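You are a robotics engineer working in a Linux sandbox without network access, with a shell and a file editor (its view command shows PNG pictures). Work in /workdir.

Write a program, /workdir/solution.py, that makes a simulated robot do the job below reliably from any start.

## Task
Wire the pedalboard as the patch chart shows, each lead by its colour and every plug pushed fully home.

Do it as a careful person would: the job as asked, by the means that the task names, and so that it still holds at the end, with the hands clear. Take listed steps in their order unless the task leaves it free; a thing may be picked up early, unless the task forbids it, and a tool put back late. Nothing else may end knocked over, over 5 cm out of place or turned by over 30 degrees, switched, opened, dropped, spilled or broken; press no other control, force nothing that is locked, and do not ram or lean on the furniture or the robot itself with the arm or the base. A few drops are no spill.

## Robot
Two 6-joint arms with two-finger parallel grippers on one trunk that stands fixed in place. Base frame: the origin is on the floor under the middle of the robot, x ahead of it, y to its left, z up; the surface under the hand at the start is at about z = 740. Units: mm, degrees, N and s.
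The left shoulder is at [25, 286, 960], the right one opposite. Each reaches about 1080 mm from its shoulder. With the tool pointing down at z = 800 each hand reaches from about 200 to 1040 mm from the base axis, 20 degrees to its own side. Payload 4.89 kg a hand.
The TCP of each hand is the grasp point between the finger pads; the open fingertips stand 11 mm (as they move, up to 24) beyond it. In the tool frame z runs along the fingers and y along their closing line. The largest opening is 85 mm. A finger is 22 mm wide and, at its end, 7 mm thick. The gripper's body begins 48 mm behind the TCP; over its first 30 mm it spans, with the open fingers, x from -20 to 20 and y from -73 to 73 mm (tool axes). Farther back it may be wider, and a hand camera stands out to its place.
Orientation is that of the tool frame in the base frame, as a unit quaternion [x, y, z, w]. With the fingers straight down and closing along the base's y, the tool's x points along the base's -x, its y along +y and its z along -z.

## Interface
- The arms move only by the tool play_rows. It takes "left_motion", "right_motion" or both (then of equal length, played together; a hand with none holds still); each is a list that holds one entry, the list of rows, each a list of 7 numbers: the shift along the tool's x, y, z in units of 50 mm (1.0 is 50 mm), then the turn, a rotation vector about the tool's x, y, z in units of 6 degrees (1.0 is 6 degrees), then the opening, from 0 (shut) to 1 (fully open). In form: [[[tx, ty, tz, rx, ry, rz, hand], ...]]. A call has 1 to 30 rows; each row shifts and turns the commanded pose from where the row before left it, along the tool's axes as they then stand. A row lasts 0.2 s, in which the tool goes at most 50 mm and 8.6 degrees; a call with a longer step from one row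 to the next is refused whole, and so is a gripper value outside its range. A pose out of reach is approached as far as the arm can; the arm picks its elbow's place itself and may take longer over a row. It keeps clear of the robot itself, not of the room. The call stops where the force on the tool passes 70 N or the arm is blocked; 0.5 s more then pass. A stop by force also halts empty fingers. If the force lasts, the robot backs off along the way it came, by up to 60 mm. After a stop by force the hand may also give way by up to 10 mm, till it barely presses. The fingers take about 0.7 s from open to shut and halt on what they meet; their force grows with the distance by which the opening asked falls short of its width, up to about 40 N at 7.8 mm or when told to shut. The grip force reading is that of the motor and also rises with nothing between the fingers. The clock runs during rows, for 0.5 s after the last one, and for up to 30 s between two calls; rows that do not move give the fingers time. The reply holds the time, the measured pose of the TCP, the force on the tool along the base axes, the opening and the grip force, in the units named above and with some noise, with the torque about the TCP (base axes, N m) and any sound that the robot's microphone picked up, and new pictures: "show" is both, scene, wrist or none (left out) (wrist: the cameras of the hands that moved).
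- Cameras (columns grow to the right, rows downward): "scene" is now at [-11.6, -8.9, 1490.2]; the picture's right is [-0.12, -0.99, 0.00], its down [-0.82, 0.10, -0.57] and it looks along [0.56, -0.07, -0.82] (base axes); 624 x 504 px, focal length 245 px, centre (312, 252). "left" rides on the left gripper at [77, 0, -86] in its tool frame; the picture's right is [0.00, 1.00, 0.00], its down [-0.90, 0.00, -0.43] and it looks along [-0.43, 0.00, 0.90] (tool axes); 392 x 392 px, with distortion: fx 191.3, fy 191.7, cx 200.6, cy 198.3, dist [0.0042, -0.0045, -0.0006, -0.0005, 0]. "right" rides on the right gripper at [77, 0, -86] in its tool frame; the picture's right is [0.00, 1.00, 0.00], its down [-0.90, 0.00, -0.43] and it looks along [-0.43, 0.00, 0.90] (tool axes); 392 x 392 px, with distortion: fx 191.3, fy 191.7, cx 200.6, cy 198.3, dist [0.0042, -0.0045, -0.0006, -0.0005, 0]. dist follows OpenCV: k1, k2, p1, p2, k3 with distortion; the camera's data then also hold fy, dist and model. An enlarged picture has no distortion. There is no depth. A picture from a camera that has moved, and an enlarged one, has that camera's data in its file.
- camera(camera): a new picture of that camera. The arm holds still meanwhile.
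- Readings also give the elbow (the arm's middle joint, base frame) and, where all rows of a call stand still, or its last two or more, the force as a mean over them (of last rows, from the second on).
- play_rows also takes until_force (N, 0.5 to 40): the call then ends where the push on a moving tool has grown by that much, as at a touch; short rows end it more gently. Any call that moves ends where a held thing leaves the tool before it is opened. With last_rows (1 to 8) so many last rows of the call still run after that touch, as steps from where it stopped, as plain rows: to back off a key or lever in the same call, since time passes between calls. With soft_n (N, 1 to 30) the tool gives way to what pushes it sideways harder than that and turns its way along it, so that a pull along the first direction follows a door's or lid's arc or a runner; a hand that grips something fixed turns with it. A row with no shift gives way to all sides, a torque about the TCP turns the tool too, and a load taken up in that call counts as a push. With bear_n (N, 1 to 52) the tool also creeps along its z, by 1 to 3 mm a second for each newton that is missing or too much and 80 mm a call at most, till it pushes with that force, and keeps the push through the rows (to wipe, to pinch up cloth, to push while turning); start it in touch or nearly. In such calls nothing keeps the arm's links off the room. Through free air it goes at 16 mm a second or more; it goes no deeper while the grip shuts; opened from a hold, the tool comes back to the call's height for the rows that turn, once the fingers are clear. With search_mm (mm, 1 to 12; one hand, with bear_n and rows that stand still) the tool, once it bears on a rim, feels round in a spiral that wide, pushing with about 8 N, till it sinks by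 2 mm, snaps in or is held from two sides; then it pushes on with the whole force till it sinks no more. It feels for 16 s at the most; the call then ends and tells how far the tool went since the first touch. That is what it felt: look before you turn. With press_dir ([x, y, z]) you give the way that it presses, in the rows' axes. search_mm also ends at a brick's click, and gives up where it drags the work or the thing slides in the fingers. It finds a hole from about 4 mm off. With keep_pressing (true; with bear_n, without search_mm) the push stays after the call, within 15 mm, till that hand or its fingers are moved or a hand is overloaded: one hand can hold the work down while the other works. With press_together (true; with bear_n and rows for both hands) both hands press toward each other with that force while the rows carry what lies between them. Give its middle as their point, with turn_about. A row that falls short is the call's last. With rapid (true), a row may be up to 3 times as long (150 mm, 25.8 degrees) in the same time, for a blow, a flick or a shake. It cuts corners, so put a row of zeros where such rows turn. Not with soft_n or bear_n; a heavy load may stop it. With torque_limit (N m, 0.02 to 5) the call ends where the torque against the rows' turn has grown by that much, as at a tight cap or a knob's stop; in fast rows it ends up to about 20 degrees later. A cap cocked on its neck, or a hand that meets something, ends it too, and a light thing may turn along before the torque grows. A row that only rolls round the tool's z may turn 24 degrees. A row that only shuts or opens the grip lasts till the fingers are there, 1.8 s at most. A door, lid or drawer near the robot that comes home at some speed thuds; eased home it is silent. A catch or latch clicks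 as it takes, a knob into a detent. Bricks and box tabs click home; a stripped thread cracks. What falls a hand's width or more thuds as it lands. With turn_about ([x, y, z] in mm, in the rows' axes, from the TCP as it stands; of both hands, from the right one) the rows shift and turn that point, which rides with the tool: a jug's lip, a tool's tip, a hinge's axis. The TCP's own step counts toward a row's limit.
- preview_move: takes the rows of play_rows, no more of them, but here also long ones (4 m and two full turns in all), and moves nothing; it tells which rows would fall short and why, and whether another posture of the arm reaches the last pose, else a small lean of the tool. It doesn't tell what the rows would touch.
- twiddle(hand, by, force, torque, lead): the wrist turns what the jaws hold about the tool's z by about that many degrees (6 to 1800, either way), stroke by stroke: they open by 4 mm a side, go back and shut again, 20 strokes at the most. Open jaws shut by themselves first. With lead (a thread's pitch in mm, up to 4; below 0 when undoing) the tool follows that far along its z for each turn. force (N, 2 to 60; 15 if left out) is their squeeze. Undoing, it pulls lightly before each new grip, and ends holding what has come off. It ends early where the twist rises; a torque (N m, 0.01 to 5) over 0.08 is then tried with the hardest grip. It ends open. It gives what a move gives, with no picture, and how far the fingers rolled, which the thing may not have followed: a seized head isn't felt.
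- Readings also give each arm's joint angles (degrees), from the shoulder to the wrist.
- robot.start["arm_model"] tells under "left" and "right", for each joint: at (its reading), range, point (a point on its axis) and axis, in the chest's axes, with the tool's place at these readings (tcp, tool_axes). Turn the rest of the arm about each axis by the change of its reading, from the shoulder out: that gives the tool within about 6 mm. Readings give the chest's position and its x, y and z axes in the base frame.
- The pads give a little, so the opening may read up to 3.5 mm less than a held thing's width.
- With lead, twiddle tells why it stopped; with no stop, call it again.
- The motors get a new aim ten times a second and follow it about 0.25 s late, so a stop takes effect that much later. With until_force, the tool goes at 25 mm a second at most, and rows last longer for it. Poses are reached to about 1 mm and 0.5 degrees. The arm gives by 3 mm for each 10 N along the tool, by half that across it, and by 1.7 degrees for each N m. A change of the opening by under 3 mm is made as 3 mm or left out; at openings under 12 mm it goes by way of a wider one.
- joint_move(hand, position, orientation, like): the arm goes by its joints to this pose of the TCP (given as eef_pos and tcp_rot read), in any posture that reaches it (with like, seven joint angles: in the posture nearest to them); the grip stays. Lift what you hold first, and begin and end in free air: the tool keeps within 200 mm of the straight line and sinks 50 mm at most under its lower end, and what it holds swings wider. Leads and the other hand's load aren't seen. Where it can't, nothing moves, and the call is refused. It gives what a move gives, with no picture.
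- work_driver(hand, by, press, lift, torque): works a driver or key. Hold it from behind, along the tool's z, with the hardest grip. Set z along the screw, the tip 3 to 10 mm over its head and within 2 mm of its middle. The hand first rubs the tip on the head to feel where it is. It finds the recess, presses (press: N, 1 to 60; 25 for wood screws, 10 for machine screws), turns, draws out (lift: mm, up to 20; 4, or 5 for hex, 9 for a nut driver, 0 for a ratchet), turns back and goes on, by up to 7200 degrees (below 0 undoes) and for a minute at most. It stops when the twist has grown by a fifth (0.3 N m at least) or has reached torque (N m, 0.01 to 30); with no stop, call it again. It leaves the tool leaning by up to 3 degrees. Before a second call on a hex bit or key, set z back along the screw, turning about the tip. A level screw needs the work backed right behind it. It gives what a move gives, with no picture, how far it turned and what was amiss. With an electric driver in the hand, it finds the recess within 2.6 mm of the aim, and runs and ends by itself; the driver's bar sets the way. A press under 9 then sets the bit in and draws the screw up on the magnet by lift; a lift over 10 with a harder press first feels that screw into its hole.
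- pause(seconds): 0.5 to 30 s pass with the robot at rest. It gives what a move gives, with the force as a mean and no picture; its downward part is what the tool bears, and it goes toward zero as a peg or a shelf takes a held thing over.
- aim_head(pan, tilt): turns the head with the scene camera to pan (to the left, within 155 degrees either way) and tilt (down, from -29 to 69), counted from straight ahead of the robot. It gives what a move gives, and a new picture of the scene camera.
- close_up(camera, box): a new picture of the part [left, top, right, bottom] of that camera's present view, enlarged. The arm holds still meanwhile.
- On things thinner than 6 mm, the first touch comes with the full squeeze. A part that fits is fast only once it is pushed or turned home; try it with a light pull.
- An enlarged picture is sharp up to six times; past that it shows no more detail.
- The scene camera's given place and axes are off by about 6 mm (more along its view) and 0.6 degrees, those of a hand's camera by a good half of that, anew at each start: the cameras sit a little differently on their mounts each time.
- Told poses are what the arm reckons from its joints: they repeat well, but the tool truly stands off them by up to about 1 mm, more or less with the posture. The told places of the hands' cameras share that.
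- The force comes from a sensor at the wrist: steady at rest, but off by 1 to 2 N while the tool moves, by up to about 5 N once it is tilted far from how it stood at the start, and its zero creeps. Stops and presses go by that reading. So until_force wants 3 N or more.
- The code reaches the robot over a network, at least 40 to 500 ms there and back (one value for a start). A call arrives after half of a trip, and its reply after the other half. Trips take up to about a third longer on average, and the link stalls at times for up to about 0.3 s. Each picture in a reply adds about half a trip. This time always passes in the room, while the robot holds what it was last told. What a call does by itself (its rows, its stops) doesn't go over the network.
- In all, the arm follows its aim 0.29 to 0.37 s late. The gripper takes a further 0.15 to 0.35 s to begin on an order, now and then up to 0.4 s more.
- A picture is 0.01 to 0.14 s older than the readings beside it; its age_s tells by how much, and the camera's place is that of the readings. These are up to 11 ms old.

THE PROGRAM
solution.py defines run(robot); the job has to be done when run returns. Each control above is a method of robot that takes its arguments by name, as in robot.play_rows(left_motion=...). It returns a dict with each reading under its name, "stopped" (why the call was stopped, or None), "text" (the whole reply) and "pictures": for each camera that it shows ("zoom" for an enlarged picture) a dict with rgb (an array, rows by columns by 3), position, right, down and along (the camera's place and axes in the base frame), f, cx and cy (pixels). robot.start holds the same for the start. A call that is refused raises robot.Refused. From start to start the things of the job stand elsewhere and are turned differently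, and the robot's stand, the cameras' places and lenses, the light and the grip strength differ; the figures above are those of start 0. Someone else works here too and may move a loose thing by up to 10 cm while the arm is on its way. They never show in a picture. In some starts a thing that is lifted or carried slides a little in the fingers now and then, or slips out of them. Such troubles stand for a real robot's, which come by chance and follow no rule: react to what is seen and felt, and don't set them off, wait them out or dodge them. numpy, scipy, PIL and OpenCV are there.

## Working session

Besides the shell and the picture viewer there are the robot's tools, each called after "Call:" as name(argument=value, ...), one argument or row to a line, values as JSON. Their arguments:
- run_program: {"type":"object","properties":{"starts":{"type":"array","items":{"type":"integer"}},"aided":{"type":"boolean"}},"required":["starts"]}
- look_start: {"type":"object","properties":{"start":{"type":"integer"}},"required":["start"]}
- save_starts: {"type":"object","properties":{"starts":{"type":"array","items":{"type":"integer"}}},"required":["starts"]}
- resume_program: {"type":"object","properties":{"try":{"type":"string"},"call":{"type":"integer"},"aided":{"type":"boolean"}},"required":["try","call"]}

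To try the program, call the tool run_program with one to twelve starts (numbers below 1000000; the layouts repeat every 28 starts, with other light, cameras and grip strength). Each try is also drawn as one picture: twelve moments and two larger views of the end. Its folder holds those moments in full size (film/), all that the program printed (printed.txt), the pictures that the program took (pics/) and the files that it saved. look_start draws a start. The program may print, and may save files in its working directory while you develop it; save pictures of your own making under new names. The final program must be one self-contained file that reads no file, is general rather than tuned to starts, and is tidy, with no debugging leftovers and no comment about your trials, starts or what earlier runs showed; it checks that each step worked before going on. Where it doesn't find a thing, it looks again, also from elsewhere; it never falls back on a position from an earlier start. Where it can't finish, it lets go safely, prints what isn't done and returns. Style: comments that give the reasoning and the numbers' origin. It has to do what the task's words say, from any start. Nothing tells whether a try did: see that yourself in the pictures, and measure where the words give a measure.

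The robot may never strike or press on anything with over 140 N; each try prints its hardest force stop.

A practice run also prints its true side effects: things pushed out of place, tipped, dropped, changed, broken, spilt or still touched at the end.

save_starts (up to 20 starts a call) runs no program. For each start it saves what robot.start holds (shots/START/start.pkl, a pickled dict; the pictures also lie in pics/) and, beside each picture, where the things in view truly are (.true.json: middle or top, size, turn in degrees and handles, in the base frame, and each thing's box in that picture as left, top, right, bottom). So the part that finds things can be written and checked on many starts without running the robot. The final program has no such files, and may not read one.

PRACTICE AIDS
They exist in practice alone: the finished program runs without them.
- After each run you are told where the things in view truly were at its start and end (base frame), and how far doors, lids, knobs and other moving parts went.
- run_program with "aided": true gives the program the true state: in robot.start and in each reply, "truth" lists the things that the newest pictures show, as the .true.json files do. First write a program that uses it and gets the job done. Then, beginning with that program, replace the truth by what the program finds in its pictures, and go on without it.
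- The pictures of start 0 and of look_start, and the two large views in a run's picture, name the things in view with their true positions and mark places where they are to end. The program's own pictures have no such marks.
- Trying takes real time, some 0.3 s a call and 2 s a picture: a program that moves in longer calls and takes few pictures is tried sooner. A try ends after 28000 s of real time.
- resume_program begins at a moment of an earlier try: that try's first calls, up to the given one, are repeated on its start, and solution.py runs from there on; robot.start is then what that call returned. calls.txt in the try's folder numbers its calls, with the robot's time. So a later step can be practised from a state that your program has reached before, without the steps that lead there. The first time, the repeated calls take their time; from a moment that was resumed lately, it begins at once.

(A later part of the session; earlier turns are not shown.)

```bash
cd /workdir && sed -n 1,400p solution.py
```

```text
"""Wire the pedalboard as its patch chart shows."""
import itertools
import re

import cv2
import numpy as np
from scipy.optimize import least_squares
from scipy.spatial.transform import Rotation

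UP = np.array([0., 0., 1.])

# Hues (degrees) of the boxes' paints and of the leads; the fifth box is grey, the fifth lead white.
BOX_HUES = {'pink': 338., 'blue': 202., 'green': 135., 'brown': 26.}
LEAD_HUES = {'red': 2., 'orange': 24., 'yellow': 50., 'blue': 221.}
# Red, green and blue of the bench's mat, as an untinted camera shows them.
MAT_COLOUR = np.array([0.76, 1., 0.83])


# ---------------------------------------------------------------- geometry

def along(heading):
    """Level unit vector with this heading (degrees from the base's x)."""
    return np.array([np.cos(np.radians(heading)), np.sin(np.radians(heading)), 0.])


def heading_of(vector):
    return float(np.degrees(np.arctan2(vector[1], vector[0])))


def wrap(angle):
    return (angle + 180.) % 360. - 180.


def tool_axes(heading, lean):
    """Fingers down and closing across the heading, the camera trailing behind; with a lean
    the wrist tips back, so that the fingers point forward and down."""
    turn = Rotation.from_euler('ZY', [heading, -lean], degrees=True)
    return turn.as_matrix() @ np.diag([-1., 1., -1.])


# ---------------------------------------------------------------- arm

class Arm:
    """One arm, moved in straight lines between poses (TCP, heading, lean)."""

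    # From robot.start["arm_model"]: the arm's plane passes 135 mm from its base axis, the last
    # two joints cross 242 mm behind the TCP and 100 mm from the one before, and the two long
    # links make 817 mm. 800 keeps the elbow bent by 23 degrees; the wrist rolls 175 either way.
    SIDE_STEP, HAND, WRIST, STRETCH, ROLL = 135., 242., 100., 800., 166.

    def __init__(self, robot, side):
        self.robot, self.side = robot, side
        self.reply = robot.start
        self.base = np.add(robot.start['chest position'], robot.start['arm_model'][side]['point'][0])
        self.heading = 0.
        self.opening = self.gap
        self.snapped = False
        self.take_measured()

    def reading(self, name):
        return np.array(self.reply[f'{self.side}_{name}'], float)

    @property
    def tcp(self):
        return self.reading('eef_pos')

    @property
    def axes(self):
        return Rotation.from_quat(self.reading('tcp_rot')).as_matrix()

    @property
    def gap(self):
        return float(self.reading('finger_gap'))

    @property
    def force(self):
        return self.reading('wrist_force')

    def take_measured(self):
        """Rows add to the commanded pose, which isn't told; after a stop it is the measured one."""
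        self.aim, self.aim_axes = self.tcp, self.axes
        self.heading += wrap(heading_of(self.axes[:, 1]) - 90. - self.heading)
        self.lean = float(np.degrees(np.arctan2(self.axes[:, 2] @ along(self.heading), -self.axes[2, 2])))

    def posture(self, tcp, heading, lean):
        """How far the two long links must stretch, and the heading of the arm's plane."""
        pointing = tool_axes(heading, lean)[:, 2]
        wrist = tcp - self.HAND * pointing - self.base
        outward = 1. if self.side == 'left' else -1.
        plane = heading_of(wrist) + outward * np.degrees(np.arcsin(self.SIDE_STEP / np.hypot(*wrist[:2])))
        normal = along(plane + 90.)
        link = np.cross(pointing, normal)
        wrist = wrist - self.WRIST * link / np.linalg.norm(link)
        return np.linalg.norm(wrist - normal * (wrist @ normal)), plane

    def reaches(self, tcp, heading, lean):
        stretch, plane = self.posture(tcp, heading, lean)
        return stretch < self.STRETCH and abs(wrap(heading - plane)) < self.ROLL

    def within_reach(self, tcp, heading, lean):
        """This pose, drawn in toward the shoulder if it is too far."""
        while self.posture(tcp, heading, lean)[0] > self.STRETCH:
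            tcp = tcp - 10. * along(heading_of(tcp - self.base))
        return tcp, heading, lean

    def rows_through(self, poses, speed, opening):
        rows, shift, turn = [], self.aim, self.aim_axes
        last = self.aim, self.heading, self.lean
        for tcp, heading, lean in poses:
            # The heading is counted from the arm's plane, so the wrist never rolls through its stop.
            plane = self.posture(tcp, heading, lean)[1]
            goal = np.array(tcp, float), plane + wrap(heading - plane), lean
            # A row lasts 0.2 s and may turn 8.6 degrees.
            count = int(np.ceil(max(np.linalg.norm(goal[0] - last[0]) / (0.2 * speed),
                                    np.hypot(goal[1] - last[1], goal[2] - last[2]) / 7.5, 1.)))
            for part in np.arange(1, count + 1) / count:
                place, *angles = (a + part * (b - a) for a, b in zip(last, goal))
                axes = tool_axes(*angles)
                roll = Rotation.from_matrix(turn.T @ axes).as_rotvec(degrees=True)
                row = np.r_[turn.T @ (place - shift) / 50., roll / 6., opening / 85.]
                rows.append((row.tolist(), place, axes, angles))
                shift, turn = place, axes
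            last = goal
        return rows

    def play(self, rows, **options):
        self.reply = self.robot.play_rows(**{f'{self.side}_motion': [rows]}, **options)
        self.snapped |= bool(re.search('heard:.*snap', self.reply['text']))

    def go(self, *poses, speed=200., opening=None, guard=None):
        """Move through the poses; False if a force (guard, N) or anything else stopped the move."""
        if opening is not None:
            self.opening = opening
        options = {} if guard is None else {'until_force': guard}
        rows = self.rows_through(poses, speed, min(self.opening, 85.))
        before = self.force
        for first in range(0, len(rows), 30):
            batch = rows[first:first + 30]
            self.play([row[0] for row in batch], **options)
            _, self.aim, self.aim_axes, (self.heading, self.lean) = batch[-1]
            # A row out of reach ends the call too. The firmest push leaves the tool 9 mm short.
            if self.reply['stopped'] or np.linalg.norm(self.aim - self.tcp) > 15.:
                self.take_measured()
                return False
        # In free air the tool stands at its commanded pose but for the joints' steps of about
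        # 1 mm. Leaning half on the reading keeps the book-keeping from drifting.
        if np.linalg.norm(self.force - before) < 2.5:
            self.aim = (self.aim + self.tcp) / 2.
            off = Rotation.from_matrix(self.aim_axes.T @ self.axes).as_rotvec()
            self.aim_axes = self.aim_axes @ Rotation.from_rotvec(off / 2.).as_matrix()
        return True

    def shift(self, by, **options):
        return self.go((self.aim + by, self.heading, self.lean), **options)

    def grip(self, opening):
        """A single row that only moves the fingers lasts till they are there."""
        self.opening = opening
        self.play([[0., 0., 0., 0., 0., 0., opening / 85.]])

    def search(self, direction):
        """Feel round for a hole, pressing this way."""
        self.play([[0., 0., 0., 0., 0., 0., self.opening / 85.]] * 3, bear_n=14., search_mm=7.,
                  press_dir=(self.aim_axes.T @ direction).tolist())
        self.take_measured()


# ---------------------------------------------------------------- cameras

class View:
    """An enlarged picture (these have no distortion) and the pinhole camera that took it."""

    def __init__(self, picture, mount=np.zeros(6), gain=1.):
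        # An overexposed channel stays at its top, whatever its gain.
        self.rgb = np.clip(picture['rgb'] * gain / 255., picture['rgb'] > 250, 1.).astype(np.float32)
        self.f, self.middle = picture['f'], np.array([picture['cx'], picture['cy']])
        self.told = (np.array(picture['position']),
                     np.column_stack([picture['right'], picture['down'], picture['along']]))
        self.remount(mount)

    def remount(self, mount):
        """Correct the told pose by a shift (mm) and a turn (degrees) in the camera's axes."""
        place, axes = self.told
        self.place = place + axes @ mount[:3]
        self.axes = axes @ Rotation.from_rotvec(mount[3:], degrees=True).as_matrix()

    def project(self, points):
        seen = (points - self.place) @ self.axes
        return self.middle + self.f * seen[..., :2] / np.maximum(seen[..., 2:], 1e-3)

    def on_plane(self, pixels, point, normal):
        flat = (np.asarray(pixels, float) - self.middle) / self.f
        rays = np.concatenate([flat, np.ones_like(flat[..., :1])], axis=-1) @ self.axes.T
        return self.place + rays * ((point - self.place) @ normal / (rays @ normal))[..., None]

    def sample(self, points, image=None):
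        """The picture (or a map made from it) at a grid of points in space; 0 outside."""
        pixels = self.project(points).astype(np.float32)
        return cv2.remap(self.rgb if image is None else image, pixels, None, cv2.INTER_LINEAR)


class Camera:
    """Takes enlarged pictures of places in the room."""

    def __init__(self, robot, name):
        self.robot, self.name = robot, name
        self.mount, self.gain = np.zeros(6), 1.
        self.whole = View(robot.start['pictures'][name])

    def picture(self, pixel, zoom):
        size = np.array(self.whole.rgb.shape[1::-1])
        span = np.round(size / zoom)
        corner = np.clip(np.round(pixel - span / 2.), 0, size - span)
        reply = self.robot.close_up(camera=self.name, box=[int(k) for k in (*corner, *(corner + span))])
        return View(reply['pictures']['zoom'], self.mount, self.gain)

    def look(self, point, zoom):
        return self.picture(self.whole.project(point), zoom)

    def balance(self, bench):
        """Lamps and cameras tint the pictures by up to 12 % a channel. The mat shows how: it is
        the largest green thing on the bench before the robot."""
        points = grid(np.array([1000., 250., bench]), along(-90.), along(180.), *[np.arange(0., 600., 5.)] * 2)
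        rgb = self.picture(self.whole.middle, 1.).sample(points)
        mat = rgb[greenish(rgb)]
        if len(mat) > 1000:
            colour = np.median(mat, axis=0)
            self.gain *= MAT_COLOUR * colour[1] / colour


class HandCamera(Camera):
    def __init__(self, robot, arm):
        super().__init__(robot, arm.side)
        self.arm = arm
        self.offset = arm.axes.T @ (self.whole.place - arm.tcp)
        self.turn = arm.axes.T @ self.whole.axes

    def look(self, point, zoom):
        self.whole.told = self.arm.tcp + self.arm.axes @ self.offset, self.arm.axes @ self.turn
        self.whole.remount(self.mount)
        return super().look(point, zoom)

    def pose_at(self, place, heading, lean):
        """The tool pose that puts the camera at this place."""
        return place - tool_axes(heading, lean) @ self.offset, heading, lean


def grid(origin, across, down, columns, rows):
    """Points of a plane, laid out like the pixels of a picture."""
    return origin + np.asarray(columns)[None, :, None] * across + np.asarray(rows)[:, None, None] * down


def hsv_of(rgb):
    return np.moveaxis(cv2.cvtColor(np.ascontiguousarray(rgb, np.float32), cv2.COLOR_RGB2HSV), -1, 0)


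def greenish(rgb):
    hue, saturation, _ = hsv_of(rgb)
    return (hue > 85.) & (hue < 185.) & (saturation > 0.1) & (saturation < 0.5)


def blobs(mask, least):
    """The pixels (column, row) of each connected patch of at least that area."""
    count, labels, stats, _ = cv2.connectedComponentsWithStats(mask.astype(np.uint8))
    return [np.argwhere(labels == k)[:, ::-1] for k in range(1, count) if stats[k, cv2.CC_STAT_AREA] >= least]


# ---------------------------------------------------------------- the pedalboard

class Board:
    """The row of jacks: its middle, and the heading in which the plugs go in."""

    # Five boxes 95 mm apart, each with two jacks 38 mm apart, 44 mm over the bench.
    BOXES = 95. * np.arange(-2, 3)
    JACKS = np.ravel(BOXES[:, None] + [-19., 19.])
    JACK_HEIGHT = 44.
    # Middle and half size (right, inward, up) of the board itself and of the pedals with their knobs.
    BLOCKS = np.array([[(0., 72., -30.5), (245., 75., 13.5)], [(0., 66., 0.), (227., 66., 36.)]])

    def __init__(self, middle, heading):
        self.middle, self.heading = np.array(middle, float), heading
        self.inward, self.right = along(heading), along(heading - 90.)

    def at(self, right, inward=0., up=0.):
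        return self.middle + right * self.right + inward * self.inward + up * UP

    def jack(self, number):
        return self.at(self.JACKS[number])

    def local(self, points):
        return (points - self.middle) @ np.column_stack([self.right, self.inward, UP])

    def clearance(self, points, plugged):
        """Least distance of the points to the board, its pedals and the plugs in these jacks."""
        parts = [(middle, half, 0.) for middle, half in self.BLOCKS]
        parts += [((self.JACKS[jack], -17., 0.), (0., 17., 0.), 7.) for jack in plugged]
        points = self.local(points)
        return min(np.linalg.norm(np.maximum(np.abs(points - middle) - half, 0.), axis=-1).min() - radius
                   for middle, half, radius in parts)

    def end_pedals(self, view, margin=0.):
        """The labels and knobs of the two outer pedals, redrawn from above at 0.5 mm a pixel."""
        columns, rows = (np.arange(-half - margin, half + margin, 0.5) for half in (38., 28.))
        return [view.sample(grid(self.at(right, 30., 22.), self.right, self.inward, columns, rows))
                for right in self.BOXES[[0, -1]]]

    def found_in(self, view, pedals):
        """The board where this view shows these two pedals; None if they aren't within 45 mm."""
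        places, margin = [], 45.
        for right, pedal, around in zip(self.BOXES[[0, -1]], pedals, self.end_pedals(view, margin)):
            _, likeness, _, pixel = cv2.minMaxLoc(cv2.matchTemplate(around, pedal, cv2.TM_CCOEFF_NORMED))
            if likeness < 0.65:
                return None
            places.append(self.at(right + pixel[0] / 2. - margin, 30. + pixel[1] / 2. - margin))
        if abs(np.linalg.norm(places[1] - places[0]) - np.ptp(self.BOXES)) > 8.:
            return None
        heading = heading_of(places[1] - places[0]) + 90.
        return Board(np.mean(places, axis=0) - 30. * along(heading), heading)


def box_colour(rgb):
    """Which box has this paint; the chart's tabs are printed in the same colours."""
    hue, saturation, _ = hsv_of(np.median(rgb.reshape(-1, 3), axis=0)[None, None])[:, 0, 0]
    if saturation < 0.22:
        return 'grey'
    return min(BOX_HUES, key=lambda name: abs(wrap(hue - BOX_HUES[name])))


def rough_board(view, bench):
    """The board from the head's picture, to some 30 mm: the big pink and light blue patches at
    the height of the pedals' tops lie a whole number of boxes apart."""
    step = 3.
    points = grid(np.array([1400., 700., bench + 66.]), along(-90.), along(180.),
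                  np.arange(0., 1400., step), np.arange(0., 1100., step))
    hue, saturation, value = hsv_of(view.sample(points))
    patches = []
    for name in ('pink', 'blue'):
        mask = (abs(wrap(hue - BOX_HUES[name])) < 15.) & (saturation > 0.3) & (value > 0.12)
        # Closing bridges the label and the knobs. A pedal then covers 6000 to 14000 mm2.
        mask = cv2.morphologyEx(mask.astype(np.uint8), cv2.MORPH_CLOSE, np.ones((9, 9)))
        patches.append([points[blob[:, 1], blob[:, 0]].mean(axis=0)
                        for blob in blobs(mask, 5000. / step ** 2) if len(blob) * step ** 2 < 20000.])
    for pink, blue in itertools.product(*patches):
        # The blue pedal stands in the middle, the pink one two places to its left. The patches
        # take in the front faces too, so their middles lie only 45 mm behind the jacks.
        if abs(np.linalg.norm(blue - pink) - 190.) < 25.:
            heading = heading_of(blue - pink) + 90.
            return Board(np.r_[blue[:2], bench + Board.JACK_HEIGHT] - 45. * along(heading), heading)
    return None


def find_holes(view, board, left, right, height):
    """Pixels of the jacks in a strip of the board's front: dark 7.5 mm holes in 14 mm nuts."""
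    step = 0.4
    points = grid(board.middle, board.right, UP, np.arange(left, right, step), np.arange(-height, height, step))
    light = view.sample(points).mean(axis=2)
    x, y = np.meshgrid(*[np.arange(-17, 18) * step] * 2)
    radius, sector = np.hypot(x, y), np.floor(np.degrees(np.arctan2(y, x)) / 45.) % 8

    def mean_over(mask):
        return cv2.filter2D(light, -1, mask / mask.sum(), borderType=cv2.BORDER_CONSTANT)

    hole = mean_over(radius < 2.8)
    nut = np.array([mean_over((radius > 4.5) & (radius < 6.6) & (sector == k)) for k in range(8)])
    # Letters and knobs are dark too, but not light all the way round.
    ringed = (nut.min(axis=0) - hole) / (nut.mean(axis=0) + 0.05)
    contrast = cv2.GaussianBlur(nut.mean(axis=0) - mean_over(radius < 3.7), (0, 0), 1.)
    pixels = []
    for row, column in np.argwhere((contrast == cv2.dilate(contrast, np.ones((21, 21)))) & (ringed > 0.22)):
        near = (slice(max(row - 5, 0), row + 6), slice(max(column - 5, 0), column + 6))
        weight = np.maximum(contrast[near] - 0.7 * contrast[row, column], 0.)
        pixels.append(view.project(np.tensordot(weight, points[near], 2) / weight.sum()))
    return pixels


def match_jacks(view, board, pixels):
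    """Number the holes by the placing of the row that explains most of them; it must lie within
    half a box of the expected one, as the row repeats. Returns the board and {jack: pixel}."""
    best = board, {}
    if not pixels:
        return best
    points = view.on_plane(pixels, board.middle, UP)
    trials = [(point, board.heading) for point in points]
    trials += [(a, heading_of(b - a) + 90.) for a, b in itertools.permutations(points, 2)
               if abs(wrap(heading_of(b - a) + 90. - board.heading)) < 10.]
    least = np.inf
    for (point, heading), offset in itertools.product(trials, Board.JACKS):
        trial = Board(point - offset * along(heading - 90.), heading)
        if abs(board.local(trial.middle)[0]) > 46. or abs(board.local(trial.middle)[1]) > 60.:
            continue
        misses = np.linalg.norm(trial.at(Board.JACKS[:, None])[:, None] - points, axis=2)
        # A wrong height stretches the row by a few per cent; of equals the nearest placing wins.
        cost = np.minimum(misses.min(axis=1), 8.).sum() + 0.02 * np.linalg.norm(trial.middle - board.middle)
        if cost < least:
            least = cost
            best = trial, {k: pixels[row.argmin()] for k, row in enumerate(misses) if row.min() < 6.}
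    return best


def fit_board(sightings, board):
```

View /workdir/runs/037_start235/film.png

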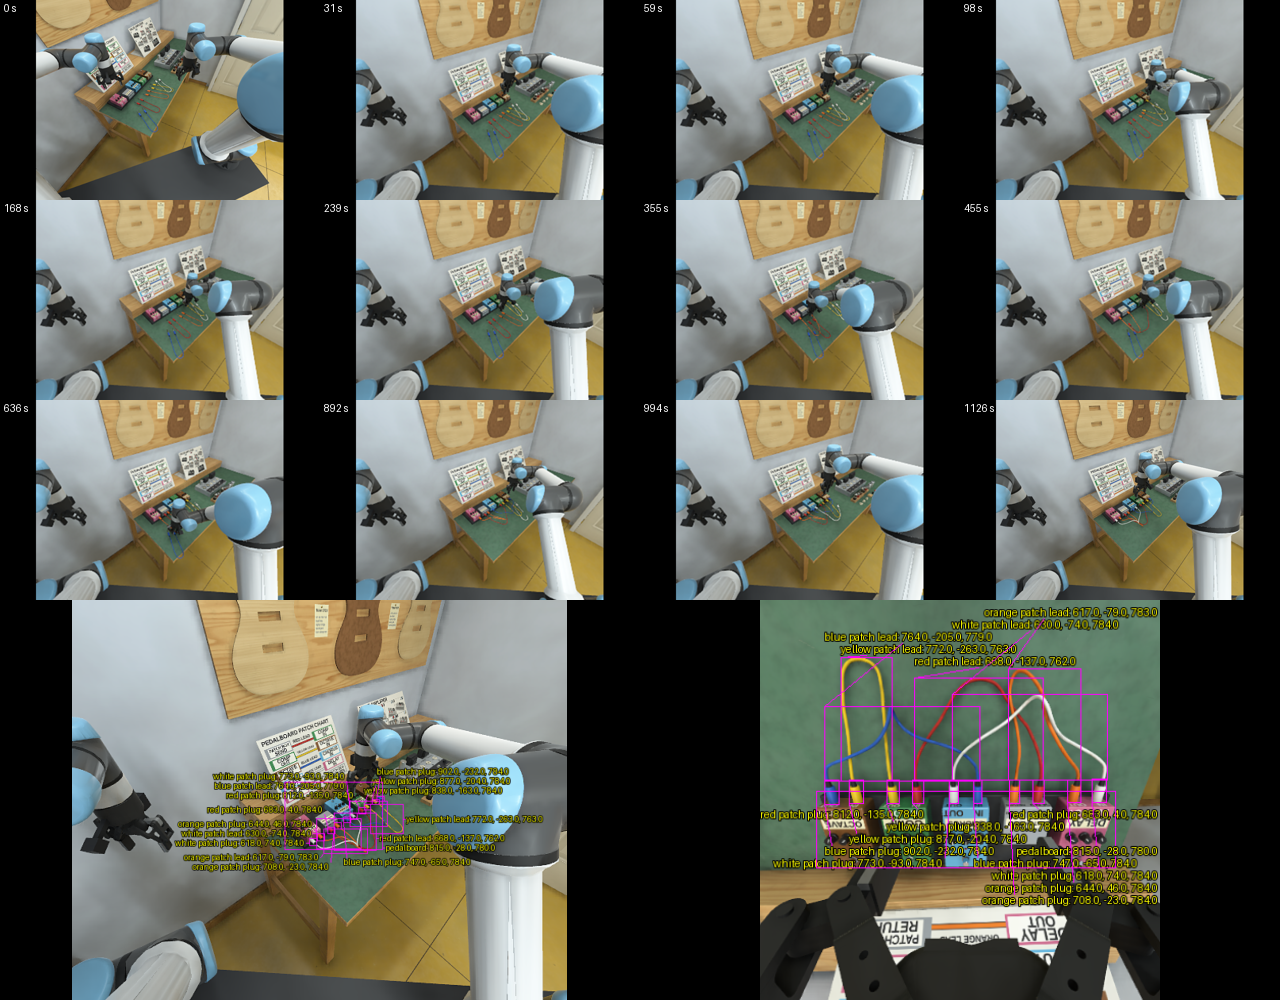

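```bash
cd /workdir && cat runs/037_start235/printed.txt; echo ----; grep -n -i -B3 -A6 "stop" runs/037_start235/calls.txt | cut -c1-260 | head -80; wc -l runs/037_start235/calls.txt
```

```text
Setback: stopped with the plug in hand.
All leads are plugged as the chart shows, and seen fully home.
----
331 runs/037_start235/calls.txt
```

Call:
run_program(
  starts=[236,237,238,239,240,241,242,243,244,245,246,247],
)

```text
start 236: the program ran to its end; ended at 770 s after 269 calls; force stops 0; side effects: none; picture: runs/038_start236/film.png
truly, at the start (base frame, mm): red patch lead middle [550.0, 10.0, 743.0]; red patch plug middle [635.0, 96.0, 747.0], turned -56.0 degrees; red patch plug middle [662.0, 56.0, 747.0], turned -56.0 degrees; yellow patch lead middle [719.0, -189.0, 745.0]; yellow patch plug middle [741.0, -71.0, 747.0], turned -21.0 degrees; blue patch lead middle [532.0, 158.0, 743.0]; blue patch plug middle [577.0, 271.0, 747.0], turned -33.0 degrees; blue patch plug middle [617.0, 245.0, 747.0], turned -33.0 degrees; white patch lead middle [763.0, -204.0, 748.0]; white patch plug middle [876.0, -165.0, 747.0], turned 113.0 degrees; white patch plug middle [875.0, -224.0, 748.0], turned 73.0 degrees; orange patch lead middle [617.0, -73.0, 743.0]; orange patch plug middle [688.0, 25.0, 747.0], turned -47.0 degrees; orange patch plug middle [721.0, -10.0, 747.0], turned -47.0 degrees; pedalboard middle [850.0, 86.0, 780.0], turned -47.0 degrees; patch chart middle [961.0, 254.0, 963.0], turned -45.0 degrees
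truly, at the end (base frame, mm): red patch lead middle [704.0, -22.0, 763.0]; red patch plug middle [718.0, 119.0, 784.0], turned -47.0 degrees; red patch plug middle [848.0, -20.0, 784.0], turned -47.0 degrees; yellow patch lead middle [798.0, -61.0, 783.0]; yellow patch plug middle [873.0, -48.0, 784.0], turned -48.0 degrees; yellow patch plug middle [912.0, -90.0, 784.0], turned -48.0 degrees; blue patch lead middle [843.0, -85.0, 792.0]; blue patch plug middle [783.0, 49.0, 784.0], turned -47.0 degrees; blue patch plug middle [938.0, -118.0, 784.0], turned 133.0 degrees; white patch lead middle [703.0, 46.0, 778.0]; white patch plug middle [809.0, 21.0, 784.0], turned 133.0 degrees; white patch plug middle [654.0, 188.0, 784.0], turned 133.0 degrees; orange patch lead middle [632.0, 44.0, 761.0]; orange patch plug middle [680.0, 161.0, 784.0], turned -47.0 degrees; orange patch plug middle [744.0, 91.0, 784.0], turned -47.0 degrees; pedalboard middle [851.0, 86.0, 780.0], turned -47.0 degrees
All leads are plugged as the chart shows, and seen fully home.

start 237: the program ran to its end; ended at 776 s after 256 calls; force stops 0; side effects: none; picture: runs/038_start237/film.png
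truly, at the start (base frame, mm): red patch lead middle [579.0, -81.0, 743.0]; red patch plug middle [659.0, 10.0, 747.0], turned -53.0 degrees; red patch plug middle [688.0, -28.0, 747.0], turned -53.0 degrees; yellow patch lead middle [704.0, -242.0, 743.0]; yellow patch plug middle [782.0, -149.0, 747.0], turned -52.0 degrees; yellow patch plug middle [812.0, -187.0, 747.0], turned -52.0 degrees; blue patch lead middle [492.0, -1.0, 743.0]; blue patch plug middle [565.0, 96.0, 747.0], turned -48.0 degrees; blue patch plug middle [597.0, 60.0, 747.0], turned -48.0 degrees; white patch lead middle [752.0, -320.0, 743.0]; white patch plug middle [843.0, -238.0, 747.0], turned -59.0 degrees; white patch plug middle [867.0, -280.0, 747.0], turned -59.0 degrees; orange patch lead middle [643.0, -132.0, 743.0]; orange patch plug middle [732.0, -49.0, 747.0], turned -59.0 degrees; orange patch plug middle [757.0, -90.0, 747.0], turned -59.0 degrees
truly, at the end (base frame, mm): red patch lead middle [688.0, -80.0, 761.0]; red patch plug middle [694.0, 62.0, 784.0], turned -44.0 degrees; red patch plug middle [830.0, -70.0, 784.0], turned -45.0 degrees; yellow patch lead middle [795.0, -199.0, 763.0]; yellow patch plug middle [857.0, -97.0, 784.0], turned -44.0 degrees; yellow patch plug middle [898.0, -137.0, 784.0], turned -44.0 degrees; blue patch lead middle [782.0, -146.0, 777.0]; blue patch plug middle [925.0, -163.0, 784.0], turned -45.0 degrees; blue patch plug middle [762.0, -4.0, 784.0], turned -44.0 degrees; white patch lead middle [646.0, -17.0, 781.0]; white patch plug middle [789.0, -31.0, 784.0], turned -45.0 degrees; white patch plug middle [627.0, 129.0, 784.0], turned -44.0 degrees; orange patch lead middle [607.0, -14.0, 763.0]; orange patch plug middle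 [654.0, 102.0, 784.0], turned -44.0 degrees; orange patch plug middle [722.0, 36.0, 784.0], turned -44.0 degrees; pedalboard middle [828.0, 36.0, 780.0], turned -44.0 degrees
All leads are plugged as the chart shows, and seen fully home.

start 238: the program ran to its end; ended at 878 s after 278 calls; force stops 0; side effects: none; picture: runs/038_start238/film.png
truly, at the start (base frame, mm): red patch lead middle [505.0, -7.0, 743.0]; red patch plug middle [594.0, 75.0, 747.0], turned -59.0 degrees; red patch plug middle [619.0, 34.0, 747.0], turned -59.0 degrees; yellow patch lead middle [686.0, -168.0, 743.0]; yellow patch plug middle [752.0, -66.0, 747.0], turned -45.0 degrees; yellow patch plug middle [786.0, -100.0, 747.0], turned -45.0 degrees; blue patch lead middle [427.0, 57.0, 743.0]; blue patch plug middle [499.0, 155.0, 747.0], turned -48.0 degrees; blue patch plug middle [531.0, 119.0, 747.0], turned -48.0 degrees; white patch lead middle [734.0, -229.0, 743.0]; white patch plug middle [803.0, -130.0, 747.0], turned -46.0 degrees; white patch plug middle [836.0, -164.0, 747.0], turned -46.0 degrees; orange patch lead middle [560.0, -114.0, 743.0]; orange patch plug middle [632.0, -16.0, 747.0], turned -47.0 degrees; orange patch plug middle [664.0, -51.0, 747.0], turned -47.0 degrees; pedalboard middle [801.0, 65.0, 780.0], turned -44.0 degrees
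truly, at the end (base frame, mm): red patch lead middle [660.0, -48.0, 763.0]; red patch plug middle [669.0, 94.0, 784.0], turned -44.0 degrees; red patch plug middle [804.0, -40.0, 784.0], turned -45.0 degrees; yellow patch lead middle [749.0, -113.0, 782.0]; yellow patch plug middle [831.0, -66.0, 784.0], turned -45.0 degrees; yellow patch plug middle [871.0, -107.0, 784.0], turned -45.0 degrees; blue patch lead middle [744.0, -113.0, 785.0]; blue patch plug middle [898.0, -133.0, 784.0], turned -45.0 degrees; blue patch plug middle [736.0, 27.0, 784.0], turned -45.0 degrees; white patch lead middle [633.0, 1.0, 782.0]; white patch plug middle [763.0, 0.0, 784.0], turned -44.0 degrees; white patch plug middle [601.0, 160.0, 784.0], turned -44.0 degrees; orange patch lead middle [583.0, 17.0, 762.0]; orange patch plug middle [628.0, 134.0, 784.0], turned -45.0 degrees; orange patch plug middle [696.0, 67.0, 784.0], turned -45.0 degrees; pedalboard middle [802.0, 67.0, 780.0], turned -45.0 degrees
All leads are plugged as the chart shows, and seen fully home.

start 239: the program ran to its end; ended at 897 s after 275 calls; force stops 0; side effects: none; picture: runs/038_start239/film.png
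truly, at the start (base frame, mm): red patch lead middle [579.0, -105.0, 743.0]; red patch plug middle [608.0, 13.0, 747.0], turned -25.0 degrees; red patch plug middle [651.0, -7.0, 747.0], turned -25.0 degrees; yellow patch lead middle [705.0, -193.0, 743.0]; yellow patch plug middle [779.0, -97.0, 747.0], turned -49.0 degrees; yellow patch plug middle [810.0, -134.0, 747.0], turned -49.0 degrees; blue patch lead middle [447.0, -8.0, 743.0]; blue patch plug middle [528.0, 83.0, 747.0], turned -53.0 degrees; blue patch plug middle [557.0, 44.0, 747.0], turned -53.0 degrees; white patch lead middle [964.0, -273.0, 743.0]; white patch plug middle [995.0, -156.0, 747.0], turned -26.0 degrees; white patch plug middle [1038.0, -177.0, 747.0], turned -26.0 degrees; orange patch lead middle [648.0, -137.0, 743.0]; orange patch plug middle [709.0, -33.0, 747.0], turned -42.0 degrees; orange patch plug middle [745.0, -65.0, 747.0], turned -42.0 degrees; pedalboard middle [809.0, 61.0, 780.0], turned -46.0 degrees
truly, at the end (base frame, mm): red patch lead middle [666.0, -52.0, 761.0]; red patch plug middle [676.0, 91.0, 784.0], turned -46.0 degrees; red patch plug middle [808.0, -45.0, 784.0], turned -46.0 degrees; yellow patch lead middle [769.0, -173.0, 763.0]; yellow patch plug middle [835.0, -73.0, 784.0], turned -46.0 degrees; yellow patch plug middle [874.0, -114.0, 784.0], turned -46.0 degrees; blue patch lead middle [758.0, -119.0, 777.0]; blue patch plug middle [901.0, -141.0, 784.0], turned -46.0 degrees; blue patch plug middle [742.0, 23.0, 784.0], turned -46.0 degrees; white patch lead middle [623.0, 11.0, 780.0]; white patch plug middle [768.0, -5.0, 784.0], turned -46.0 degrees; white patch plug middle [610.0, 159.0, 784.0], turned -46.0 degrees; orange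 patch lead middle [586.0, 18.0, 764.0]; orange patch plug middle [636.0, 132.0, 784.0], turned -46.0 degrees; orange patch plug middle [702.0, 64.0, 784.0], turned -46.0 degrees; pedalboard middle [809.0, 61.0, 780.0], turned -46.0 degrees
All leads are plugged as the chart shows, and seen fully home.

start 240: the program ran to its end; ended at 663 s after 258 calls; force stops 0; side effects: none; picture: runs/038_start240/film.png
truly, at the start (base frame, mm): red patch lead middle [618.0, -130.0, 743.0]; red patch plug middle [678.0, -24.0, 747.0], turned -40.0 degrees; red patch plug middle [714.0, -55.0, 747.0], turned -40.0 degrees; yellow patch lead middle [733.0, -243.0, 743.0]; yellow patch plug middle [806.0, -146.0, 747.0], turned -49.0 degrees; yellow patch plug middle [838.0, -182.0, 747.0], turned -49.0 degrees; blue patch lead middle [492.0, -14.0, 743.0]; blue patch plug middle [562.0, 85.0, 747.0], turned -47.0 degrees; blue patch plug middle [595.0, 50.0, 747.0], turned -47.0 degrees; white patch lead middle [774.0, -350.0, 743.0]; white patch plug middle [838.0, -247.0, 747.0], turned -43.0 degrees; white patch plug middle [873.0, -279.0, 747.0], turned -43.0 degrees; orange patch lead middle [663.0, -177.0, 743.0]; orange patch plug middle [737.0, -81.0, 747.0], turned -50.0 degrees; orange patch plug middle [768.0, -118.0, 747.0], turned -50.0 degrees; pedalboard middle [848.0, 13.0, 780.0], turned -43.0 degrees
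truly, at the end (base frame, mm): red patch lead middle [711.0, -105.0, 762.0]; red patch plug middle [714.0, 38.0, 784.0], turned -43.0 degrees; red patch plug middle [853.0, -92.0, 784.0], turned -43.0 degrees; yellow patch lead middle [800.0, -167.0, 784.0]; yellow patch plug middle [880.0, -118.0, 784.0], turned -44.0 degrees; yellow patch plug middle [922.0, -157.0, 784.0], turned -44.0 degrees; blue patch lead middle [795.0, -167.0, 787.0]; blue patch plug middle [950.0, -183.0, 784.0], turned -43.0 degrees; blue patch plug middle [784.0, -27.0, 784.0], turned -43.0 degrees; white patch lead middle [682.0, -55.0, 782.0]; white patch plug middle [811.0, -53.0, 784.0], turned -43.0 degrees; white patch plug middle [645.0, 102.0, 784.0], turned -42.0 degrees; orange patch lead middle [629.0, -41.0, 763.0]; orange patch plug middle [673.0, 77.0, 784.0], turned -43.0 degrees; orange patch plug middle [742.0, 11.0, 784.0], turned -43.0 degrees; pedalboard middle [849.0, 14.0, 780.0], turned -43.0 degrees
All leads are plugged as the chart shows, and seen fully home.

start 241: the program ran to its end; ended at 804 s after 263 calls; force stops 0; side effects: none; picture: runs/038_start241/film.png
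truly, at the start (base frame, mm): red patch lead middle [564.0, -107.0, 743.0]; red patch plug middle [610.0, 6.0, 747.0], turned -33.0 degrees; red patch plug middle [650.0, -21.0, 747.0], turned -33.0 degrees; yellow patch lead middle [740.0, -242.0, 743.0]; yellow patch plug middle [775.0, -126.0, 747.0], turned -28.0 degrees; yellow patch plug middle [817.0, -148.0, 747.0], turned -28.0 degrees; blue patch lead middle [479.0, -70.0, 743.0]; blue patch plug middle [505.0, 48.0, 747.0], turned -24.0 degrees; blue patch plug middle [549.0, 29.0, 747.0], turned -24.0 degrees; white patch lead middle [775.0, -340.0, 743.0]; white patch plug middle [825.0, -230.0, 747.0], turned -35.0 degrees; white patch plug middle [864.0, -258.0, 747.0], turned -35.0 degrees; orange patch lead middle [630.0, -157.0, 743.0]; orange patch plug middle [702.0, -59.0, 747.0], turned -48.0 degrees; orange patch plug middle [734.0, -94.0, 747.0], turned -48.0 degrees; pedalboard middle [804.0, 60.0, 780.0], turned -42.0 degrees
truly, at the end (base frame, mm): red patch lead middle [668.0, -61.0, 761.0]; red patch plug middle [670.0, 81.0, 784.0], turned -42.0 degrees; red patch plug middle [810.0, -47.0, 784.0], turned -43.0 degrees; yellow patch lead middle [781.0, -178.0, 764.0]; yellow patch plug middle [838.0, -72.0, 784.0], turned -43.0 degrees; yellow patch plug middle [880.0, -111.0, 784.0], turned -42.0 degrees; blue patch lead middle [765.0, -125.0, 775.0]; blue patch plug middle [908.0, -136.0, 784.0], turned -43.0 degrees; blue patch plug middle [740.0, 17.0, 784.0], turned -42.0 degrees; white patch lead middle [624.0, 1.0, 781.0]; white patch plug middle [768.0, -8.0, 784.0], turned -43.0 degrees; white patch plug middle [600.0, 146.0, 784.0], turned -42.0 degrees; orange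 patch lead middle [584.0, 3.0, 764.0]; orange patch plug middle [628.0, 120.0, 784.0], turned -42.0 degrees; orange patch plug middle [698.0, 56.0, 784.0], turned -43.0 degrees; pedalboard middle [805.0, 60.0, 780.0], turned -42.0 degrees
All leads are plugged as the chart shows, and seen fully home.

start 242: the program ran to its end; ended at 826 s after 309 calls; force stops 0; side effects: none; picture: runs/038_start242/film.png
truly, at the start (base frame, mm): red patch lead middle [571.0, 27.0, 743.0]; red patch plug middle [635.0, 131.0, 747.0], turned -43.0 degrees; red patch plug middle [670.0, 99.0, 747.0], turned -43.0 degrees; yellow patch lead middle [716.0, -86.0, 744.0]; yellow patch plug middle [806.0, -4.0, 747.0], turned -60.0 degrees; yellow patch plug middle [830.0, -47.0, 747.0], turned -61.0 degrees; blue patch lead middle [480.0, 133.0, 743.0]; blue patch plug middle [565.0, 219.0, 747.0], turned -56.0 degrees; blue patch plug middle [592.0, 180.0, 747.0], turned -56.0 degrees; white patch lead middle [897.0, -234.0, 743.0]; white patch plug middle [923.0, -115.0, 747.0], turned -24.0 degrees; white patch plug middle [966.0, -134.0, 747.0], turned -24.0 degrees; orange patch lead middle [653.0, -76.0, 744.0]; orange patch plug middle [701.0, 37.0, 747.0], turned -34.0 degrees; orange patch plug middle [740.0, 6.0, 747.0], turned -33.0 degrees; patch chart middle [996.0, 289.0, 963.0], turned -45.0 degrees
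truly, at the end (base frame, mm): red patch lead middle [716.0, 57.0, 765.0]; red patch plug middle [728.0, 190.0, 784.0], turned -45.0 degrees; red patch plug middle [862.0, 56.0, 784.0], turned -45.0 degrees; yellow patch lead middle [813.0, -5.0, 777.0]; yellow patch plug middle [889.0, 29.0, 784.0], turned -45.0 degrees; yellow patch plug middle [929.0, -11.0, 784.0], turned -45.0 degrees; blue patch lead middle [805.0, -21.0, 777.0]; blue patch plug middle [956.0, -38.0, 784.0], turned -45.0 degrees; blue patch plug middle [795.0, 123.0, 784.0], turned -45.0 degrees; white patch lead middle [679.0, 111.0, 784.0]; white patch plug middle [822.0, 96.0, 784.0], turned -45.0 degrees; white patch plug middle [660.0, 257.0, 784.0], turned -45.0 degrees; orange patch lead middle [718.0, 100.0, 771.0]; orange patch plug middle [687.0, 230.0, 784.0], turned -44.0 degrees; orange patch plug middle [754.0, 163.0, 784.0], turned -45.0 degrees; pedalboard middle [861.0, 163.0, 780.0], turned -45.0 degrees
Setback: stopped beside the plug.
Setback: the jack is not to be seen.
All leads are plugged as the chart shows, and seen fully home.

start 243: the program ran to its end; ended at 770 s after 251 calls; force stops 0; side effects: none; picture: runs/038_start243/film.png
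truly, at the start (base frame, mm): red patch lead middle [568.0, -36.0, 743.0]; red patch plug middle [630.0, 69.0, 747.0], turned -42.0 degrees; red patch plug middle [666.0, 37.0, 747.0], turned -42.0 degrees; yellow patch lead middle [703.0, -156.0, 743.0]; yellow patch plug middle [753.0, -46.0, 747.0], turned -36.0 degrees; yellow patch plug middle [792.0, -74.0, 747.0], turned -36.0 degrees; blue patch lead middle [461.0, 58.0, 743.0]; blue patch plug middle [515.0, 166.0, 747.0], turned -38.0 degrees; blue patch plug middle [553.0, 137.0, 747.0], turned -38.0 degrees; white patch lead middle [784.0, -241.0, 743.0]; white patch plug middle [863.0, -148.0, 747.0], turned -52.0 degrees; white patch plug middle [892.0, -186.0, 747.0], turned -52.0 degrees; orange patch lead middle [640.0, -67.0, 743.0]; orange patch plug middle [707.0, 34.0, 747.0], turned -45.0 degrees; orange patch plug middle [741.0, 0.0, 747.0], turned -45.0 degrees; pedalboard middle [812.0, 125.0, 780.0], turned -47.0 degrees
truly, at the end (base frame, mm): red patch lead middle [666.0, 15.0, 763.0]; red patch plug middle [680.0, 157.0, 784.0], turned -47.0 degrees; red patch plug middle [809.0, 18.0, 784.0], turned -47.0 degrees; yellow patch lead middle [769.0, -111.0, 763.0]; yellow patch plug middle [835.0, -10.0, 784.0], turned -47.0 degrees; yellow patch plug middle [873.0, -52.0, 784.0], turned -47.0 degrees; blue patch lead middle [758.0, -56.0, 777.0]; blue patch plug middle [899.0, -79.0, 784.0], turned -47.0 degrees; blue patch plug middle [744.0, 88.0, 784.0], turned -47.0 degrees; white patch lead middle [627.0, 81.0, 783.0]; white patch plug middle [770.0, 60.0, 784.0], turned -47.0 degrees; white patch plug middle [615.0, 227.0, 784.0], turned -47.0 degrees; orange patch lead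 middle [589.0, 85.0, 762.0]; orange patch plug middle [641.0, 199.0, 784.0], turned -47.0 degrees; orange patch plug middle [705.0, 130.0, 784.0], turned -47.0 degrees; pedalboard middle [812.0, 125.0, 780.0], turned -47.0 degrees
All leads are plugged as the chart shows, and seen fully home.

start 244: the program ran to its end; ended at 912 s after 302 calls; force stops 0; side effects: none; picture: runs/038_start244/film.png
truly, at the start (base frame, mm): red patch lead middle [482.0, -129.0, 743.0]; red patch plug middle [528.0, -17.0, 747.0], turned -32.0 degrees; red patch plug middle [568.0, -42.0, 747.0], turned -32.0 degrees; yellow patch lead middle [625.0, -232.0, 743.0]; yellow patch plug middle [692.0, -132.0, 747.0], turned -44.0 degrees; yellow patch plug middle [727.0, -165.0, 747.0], turned -44.0 degrees; blue patch lead middle [460.0, -27.0, 743.0]; blue patch plug middle [484.0, 92.0, 747.0], turned -23.0 degrees; blue patch plug middle [528.0, 74.0, 747.0], turned -23.0 degrees; white patch lead middle [640.0, -308.0, 743.0]; white patch plug middle [728.0, -224.0, 747.0], turned -59.0 degrees; white patch plug middle [753.0, -265.0, 747.0], turned -59.0 degrees; orange patch lead middle [542.0, -172.0, 743.0]; orange patch plug middle [616.0, -75.0, 747.0], turned -50.0 degrees; orange patch plug middle [646.0, -112.0, 747.0], turned -50.0 degrees; patch chart middle [845.0, 229.0, 963.0], turned -44.0 degrees
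truly, at the end (base frame, mm): red patch lead middle [602.0, -62.0, 764.0]; red patch plug middle [613.0, 81.0, 784.0], turned -46.0 degrees; red patch plug middle [744.0, -56.0, 784.0], turned -47.0 degrees; yellow patch lead middle [706.0, -185.0, 762.0]; yellow patch plug middle [771.0, -83.0, 784.0], turned -46.0 degrees; yellow patch plug middle [810.0, -125.0, 784.0], turned -46.0 degrees; blue patch lead middle [679.0, -120.0, 778.0]; blue patch plug middle [836.0, -152.0, 784.0], turned -47.0 degrees; blue patch plug middle [679.0, 13.0, 784.0], turned -47.0 degrees; white patch lead middle [562.0, -6.0, 778.0]; white patch plug middle [705.0, -15.0, 784.0], turned -46.0 degrees; white patch plug middle [548.0, 150.0, 784.0], turned -46.0 degrees; orange patch lead middle [562.0, -10.0, 779.0]; orange patch plug middle [573.0, 122.0, 784.0], turned -46.0 degrees; orange patch plug middle [639.0, 54.0, 784.0], turned -46.0 degrees; pedalboard middle [746.0, 51.0, 780.0], turned -46.0 degrees
All leads are plugged as the chart shows, and seen fully home.

start 245: the program ran to its end; ended at 690 s after 253 calls; force stops 0; side effects: none; picture: runs/038_start245/film.png
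truly, at the start (base frame, mm): red patch lead middle [517.0, -137.0, 744.0]; red patch plug middle [568.0, -25.0, 747.0], turned -37.0 degrees; red patch plug middle [605.0, -55.0, 747.0], turned -36.0 degrees; yellow patch lead middle [682.0, -294.0, 745.0]; yellow patch plug middle [703.0, -174.0, 747.0], turned -23.0 degrees; yellow patch plug middle [747.0, -191.0, 747.0], turned -22.0 degrees; blue patch lead middle [429.0, -43.0, 743.0]; blue patch plug middle [497.0, 57.0, 747.0], turned -46.0 degrees; blue patch plug middle [531.0, 22.0, 747.0], turned -46.0 degrees; white patch lead middle [710.0, -301.0, 746.0]; white patch plug middle [803.0, -222.0, 747.0], turned -59.0 degrees; white patch plug middle [824.0, -262.0, 747.0], turned -62.0 degrees; orange patch lead middle [564.0, -175.0, 745.0]; orange patch plug middle [641.0, -84.0, 747.0], turned -48.0 degrees; orange patch plug middle [672.0, -116.0, 747.0], turned -53.0 degrees; power valve middle [899.0, -458.0, 790.0], turned -60.0 degrees
truly, at the end (base frame, mm): red patch lead middle [660.0, -100.0, 769.0]; red patch plug middle [656.0, 27.0, 784.0], turned 136.0 degrees; red patch plug middle [791.0, -106.0, 784.0], turned 135.0 degrees; yellow patch lead middle [736.0, -179.0, 779.0]; yellow patch plug middle [818.0, -133.0, 784.0], turned -45.0 degrees; yellow patch plug middle [859.0, -173.0, 784.0], turned -45.0 degrees; blue patch lead middle [730.0, -181.0, 781.0]; blue patch plug middle [886.0, -199.0, 784.0], turned -45.0 degrees; blue patch plug middle [723.0, -40.0, 784.0], turned -44.0 degrees; white patch lead middle [620.0, -66.0, 778.0]; white patch plug middle [751.0, -67.0, 784.0], turned -44.0 degrees; white patch plug middle [588.0, 93.0, 784.0], turned -44.0 degrees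; orange patch lead middle [593.0, -63.0, 762.0]; orange patch plug middle [615.0, 66.0, 784.0], turned -44.0 degrees; orange patch plug middle [683.0, 0.0, 784.0], turned -44.0 degrees; pedalboard middle [789.0, 0.0, 780.0], turned -44.0 degrees
All leads are plugged as the chart shows, and seen fully home.

start 246: the program ran to its end; ended at 686 s after 262 calls; force stops 0; side effects: none; picture: runs/038_start246/film.png
truly, at the start (base frame, mm): red patch lead middle [594.0, -167.0, 747.0]; red patch plug middle [636.0, -56.0, 747.0], turned 164.0 degrees; red patch plug middle [675.0, -85.0, 748.0], turned 129.0 degrees; yellow patch lead middle [733.0, -350.0, 749.0]; yellow patch plug middle [772.0, -239.0, 747.0], turned 164.0 degrees; yellow patch plug middle [795.0, -252.0, 748.0], turned 140.0 degrees; blue patch lead middle [499.0, -123.0, 743.0]; blue patch plug middle [517.0, -3.0, 747.0], turned -20.0 degrees; blue patch plug middle [551.0, -16.0, 747.0], turned -15.0 degrees; white patch lead middle [722.0, -329.0, 746.0]; white patch plug middle [827.0, -287.0, 749.0], turned 121.0 degrees; white patch plug middle [841.0, -311.0, 747.0], turned 95.0 degrees; orange patch lead middle [608.0, -222.0, 743.0]; orange patch plug middle [677.0, -123.0, 747.0], turned -47.0 degrees; orange patch plug middle [710.0, -158.0, 747.0], turned -47.0 degrees; pedalboard middle [822.0, -30.0, 780.0], turned -47.0 degrees
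truly, at the end (base frame, mm): red patch lead middle [688.0, -128.0, 769.0]; red patch plug middle [690.0, 3.0, 784.0], turned 133.0 degrees; red patch plug middle [819.0, -137.0, 784.0], turned 132.0 degrees; yellow patch lead middle [768.0, -181.0, 780.0]; yellow patch plug middle [844.0, -165.0, 784.0], turned 132.0 degrees; yellow patch plug middle [883.0, -206.0, 784.0], turned 132.0 degrees; blue patch lead middle [760.0, -211.0, 774.0]; blue patch plug middle [909.0, -234.0, 784.0], turned -47.0 degrees; blue patch plug middle [754.0, -67.0, 784.0], turned -47.0 degrees; white patch lead middle [673.0, -82.0, 781.0]; white patch plug middle [780.0, -95.0, 784.0], turned 133.0 degrees; white patch plug middle [625.0, 72.0, 784.0], turned 134.0 degrees; orange patch lead middle [599.0, -69.0, 762.0]; orange patch plug middle [651.0, 45.0, 784.0], turned -47.0 degrees; orange patch plug middle [716.0, -25.0, 784.0], turned -47.0 degrees; pedalboard middle [822.0, -30.0, 780.0], turned -47.0 degrees
All leads are plugged as the chart shows, and seen fully home.

start 247: the program ran to its end; ended at 755 s after 252 calls; force stops 0; side effects: none; picture: runs/038_start247/film.png
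truly, at the start (base frame, mm): red patch lead middle [527.0, -100.0, 743.0]; red patch plug middle [590.0, 4.0, 747.0], turned -43.0 degrees; red patch plug middle [626.0, -29.0, 747.0], turned -43.0 degrees; yellow patch lead middle [625.0, -219.0, 743.0]; yellow patch plug middle [724.0, -150.0, 747.0], turned -67.0 degrees; yellow patch plug middle [743.0, -194.0, 747.0], turned -67.0 degrees; blue patch lead middle [444.0, -47.0, 743.0]; blue patch plug middle [480.0, 69.0, 747.0], turned -29.0 degrees; blue patch plug middle [522.0, 46.0, 747.0], turned -29.0 degrees; white patch lead middle [726.0, -318.0, 743.0]; white patch plug middle [795.0, -218.0, 747.0], turned -46.0 degrees; white patch plug middle [828.0, -252.0, 747.0], turned -46.0 degrees; orange patch lead middle [575.0, -154.0, 743.0]; orange patch plug middle [654.0, -62.0, 747.0], turned -52.0 degrees; orange patch plug middle [684.0, -100.0, 747.0], turned -52.0 degrees; pedalboard middle [785.0, 0.0, 780.0], turned -45.0 degrees
truly, at the end (base frame, mm): red patch lead middle [637.0, -102.0, 765.0]; red patch plug middle [651.0, 27.0, 784.0], turned -45.0 degrees; red patch plug middle [786.0, -106.0, 784.0], turned -45.0 degrees; yellow patch lead middle [731.0, -178.0, 778.0]; yellow patch plug middle [813.0, -133.0, 784.0], turned -45.0 degrees; yellow patch plug middle [853.0, -173.0, 784.0], turned -45.0 degrees; blue patch lead middle [725.0, -181.0, 780.0]; blue patch plug middle [880.0, -200.0, 784.0], turned -45.0 degrees; blue patch plug middle [719.0, -40.0, 784.0], turned -45.0 degrees; white patch lead middle [615.0, -65.0, 777.0]; white patch plug middle [746.0, -67.0, 784.0], turned -44.0 degrees; white patch plug middle [584.0, 94.0, 784.0], turned -44.0 degrees; orange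 patch lead middle [602.0, -66.0, 769.0]; orange patch plug middle [611.0, 67.0, 784.0], turned -44.0 degrees; orange patch plug middle [678.0, 0.0, 784.0], turned -44.0 degrees; pedalboard middle [785.0, 0.0, 780.0], turned -45.0 degrees
All leads are plugged as the chart shows, and seen fully home.
```

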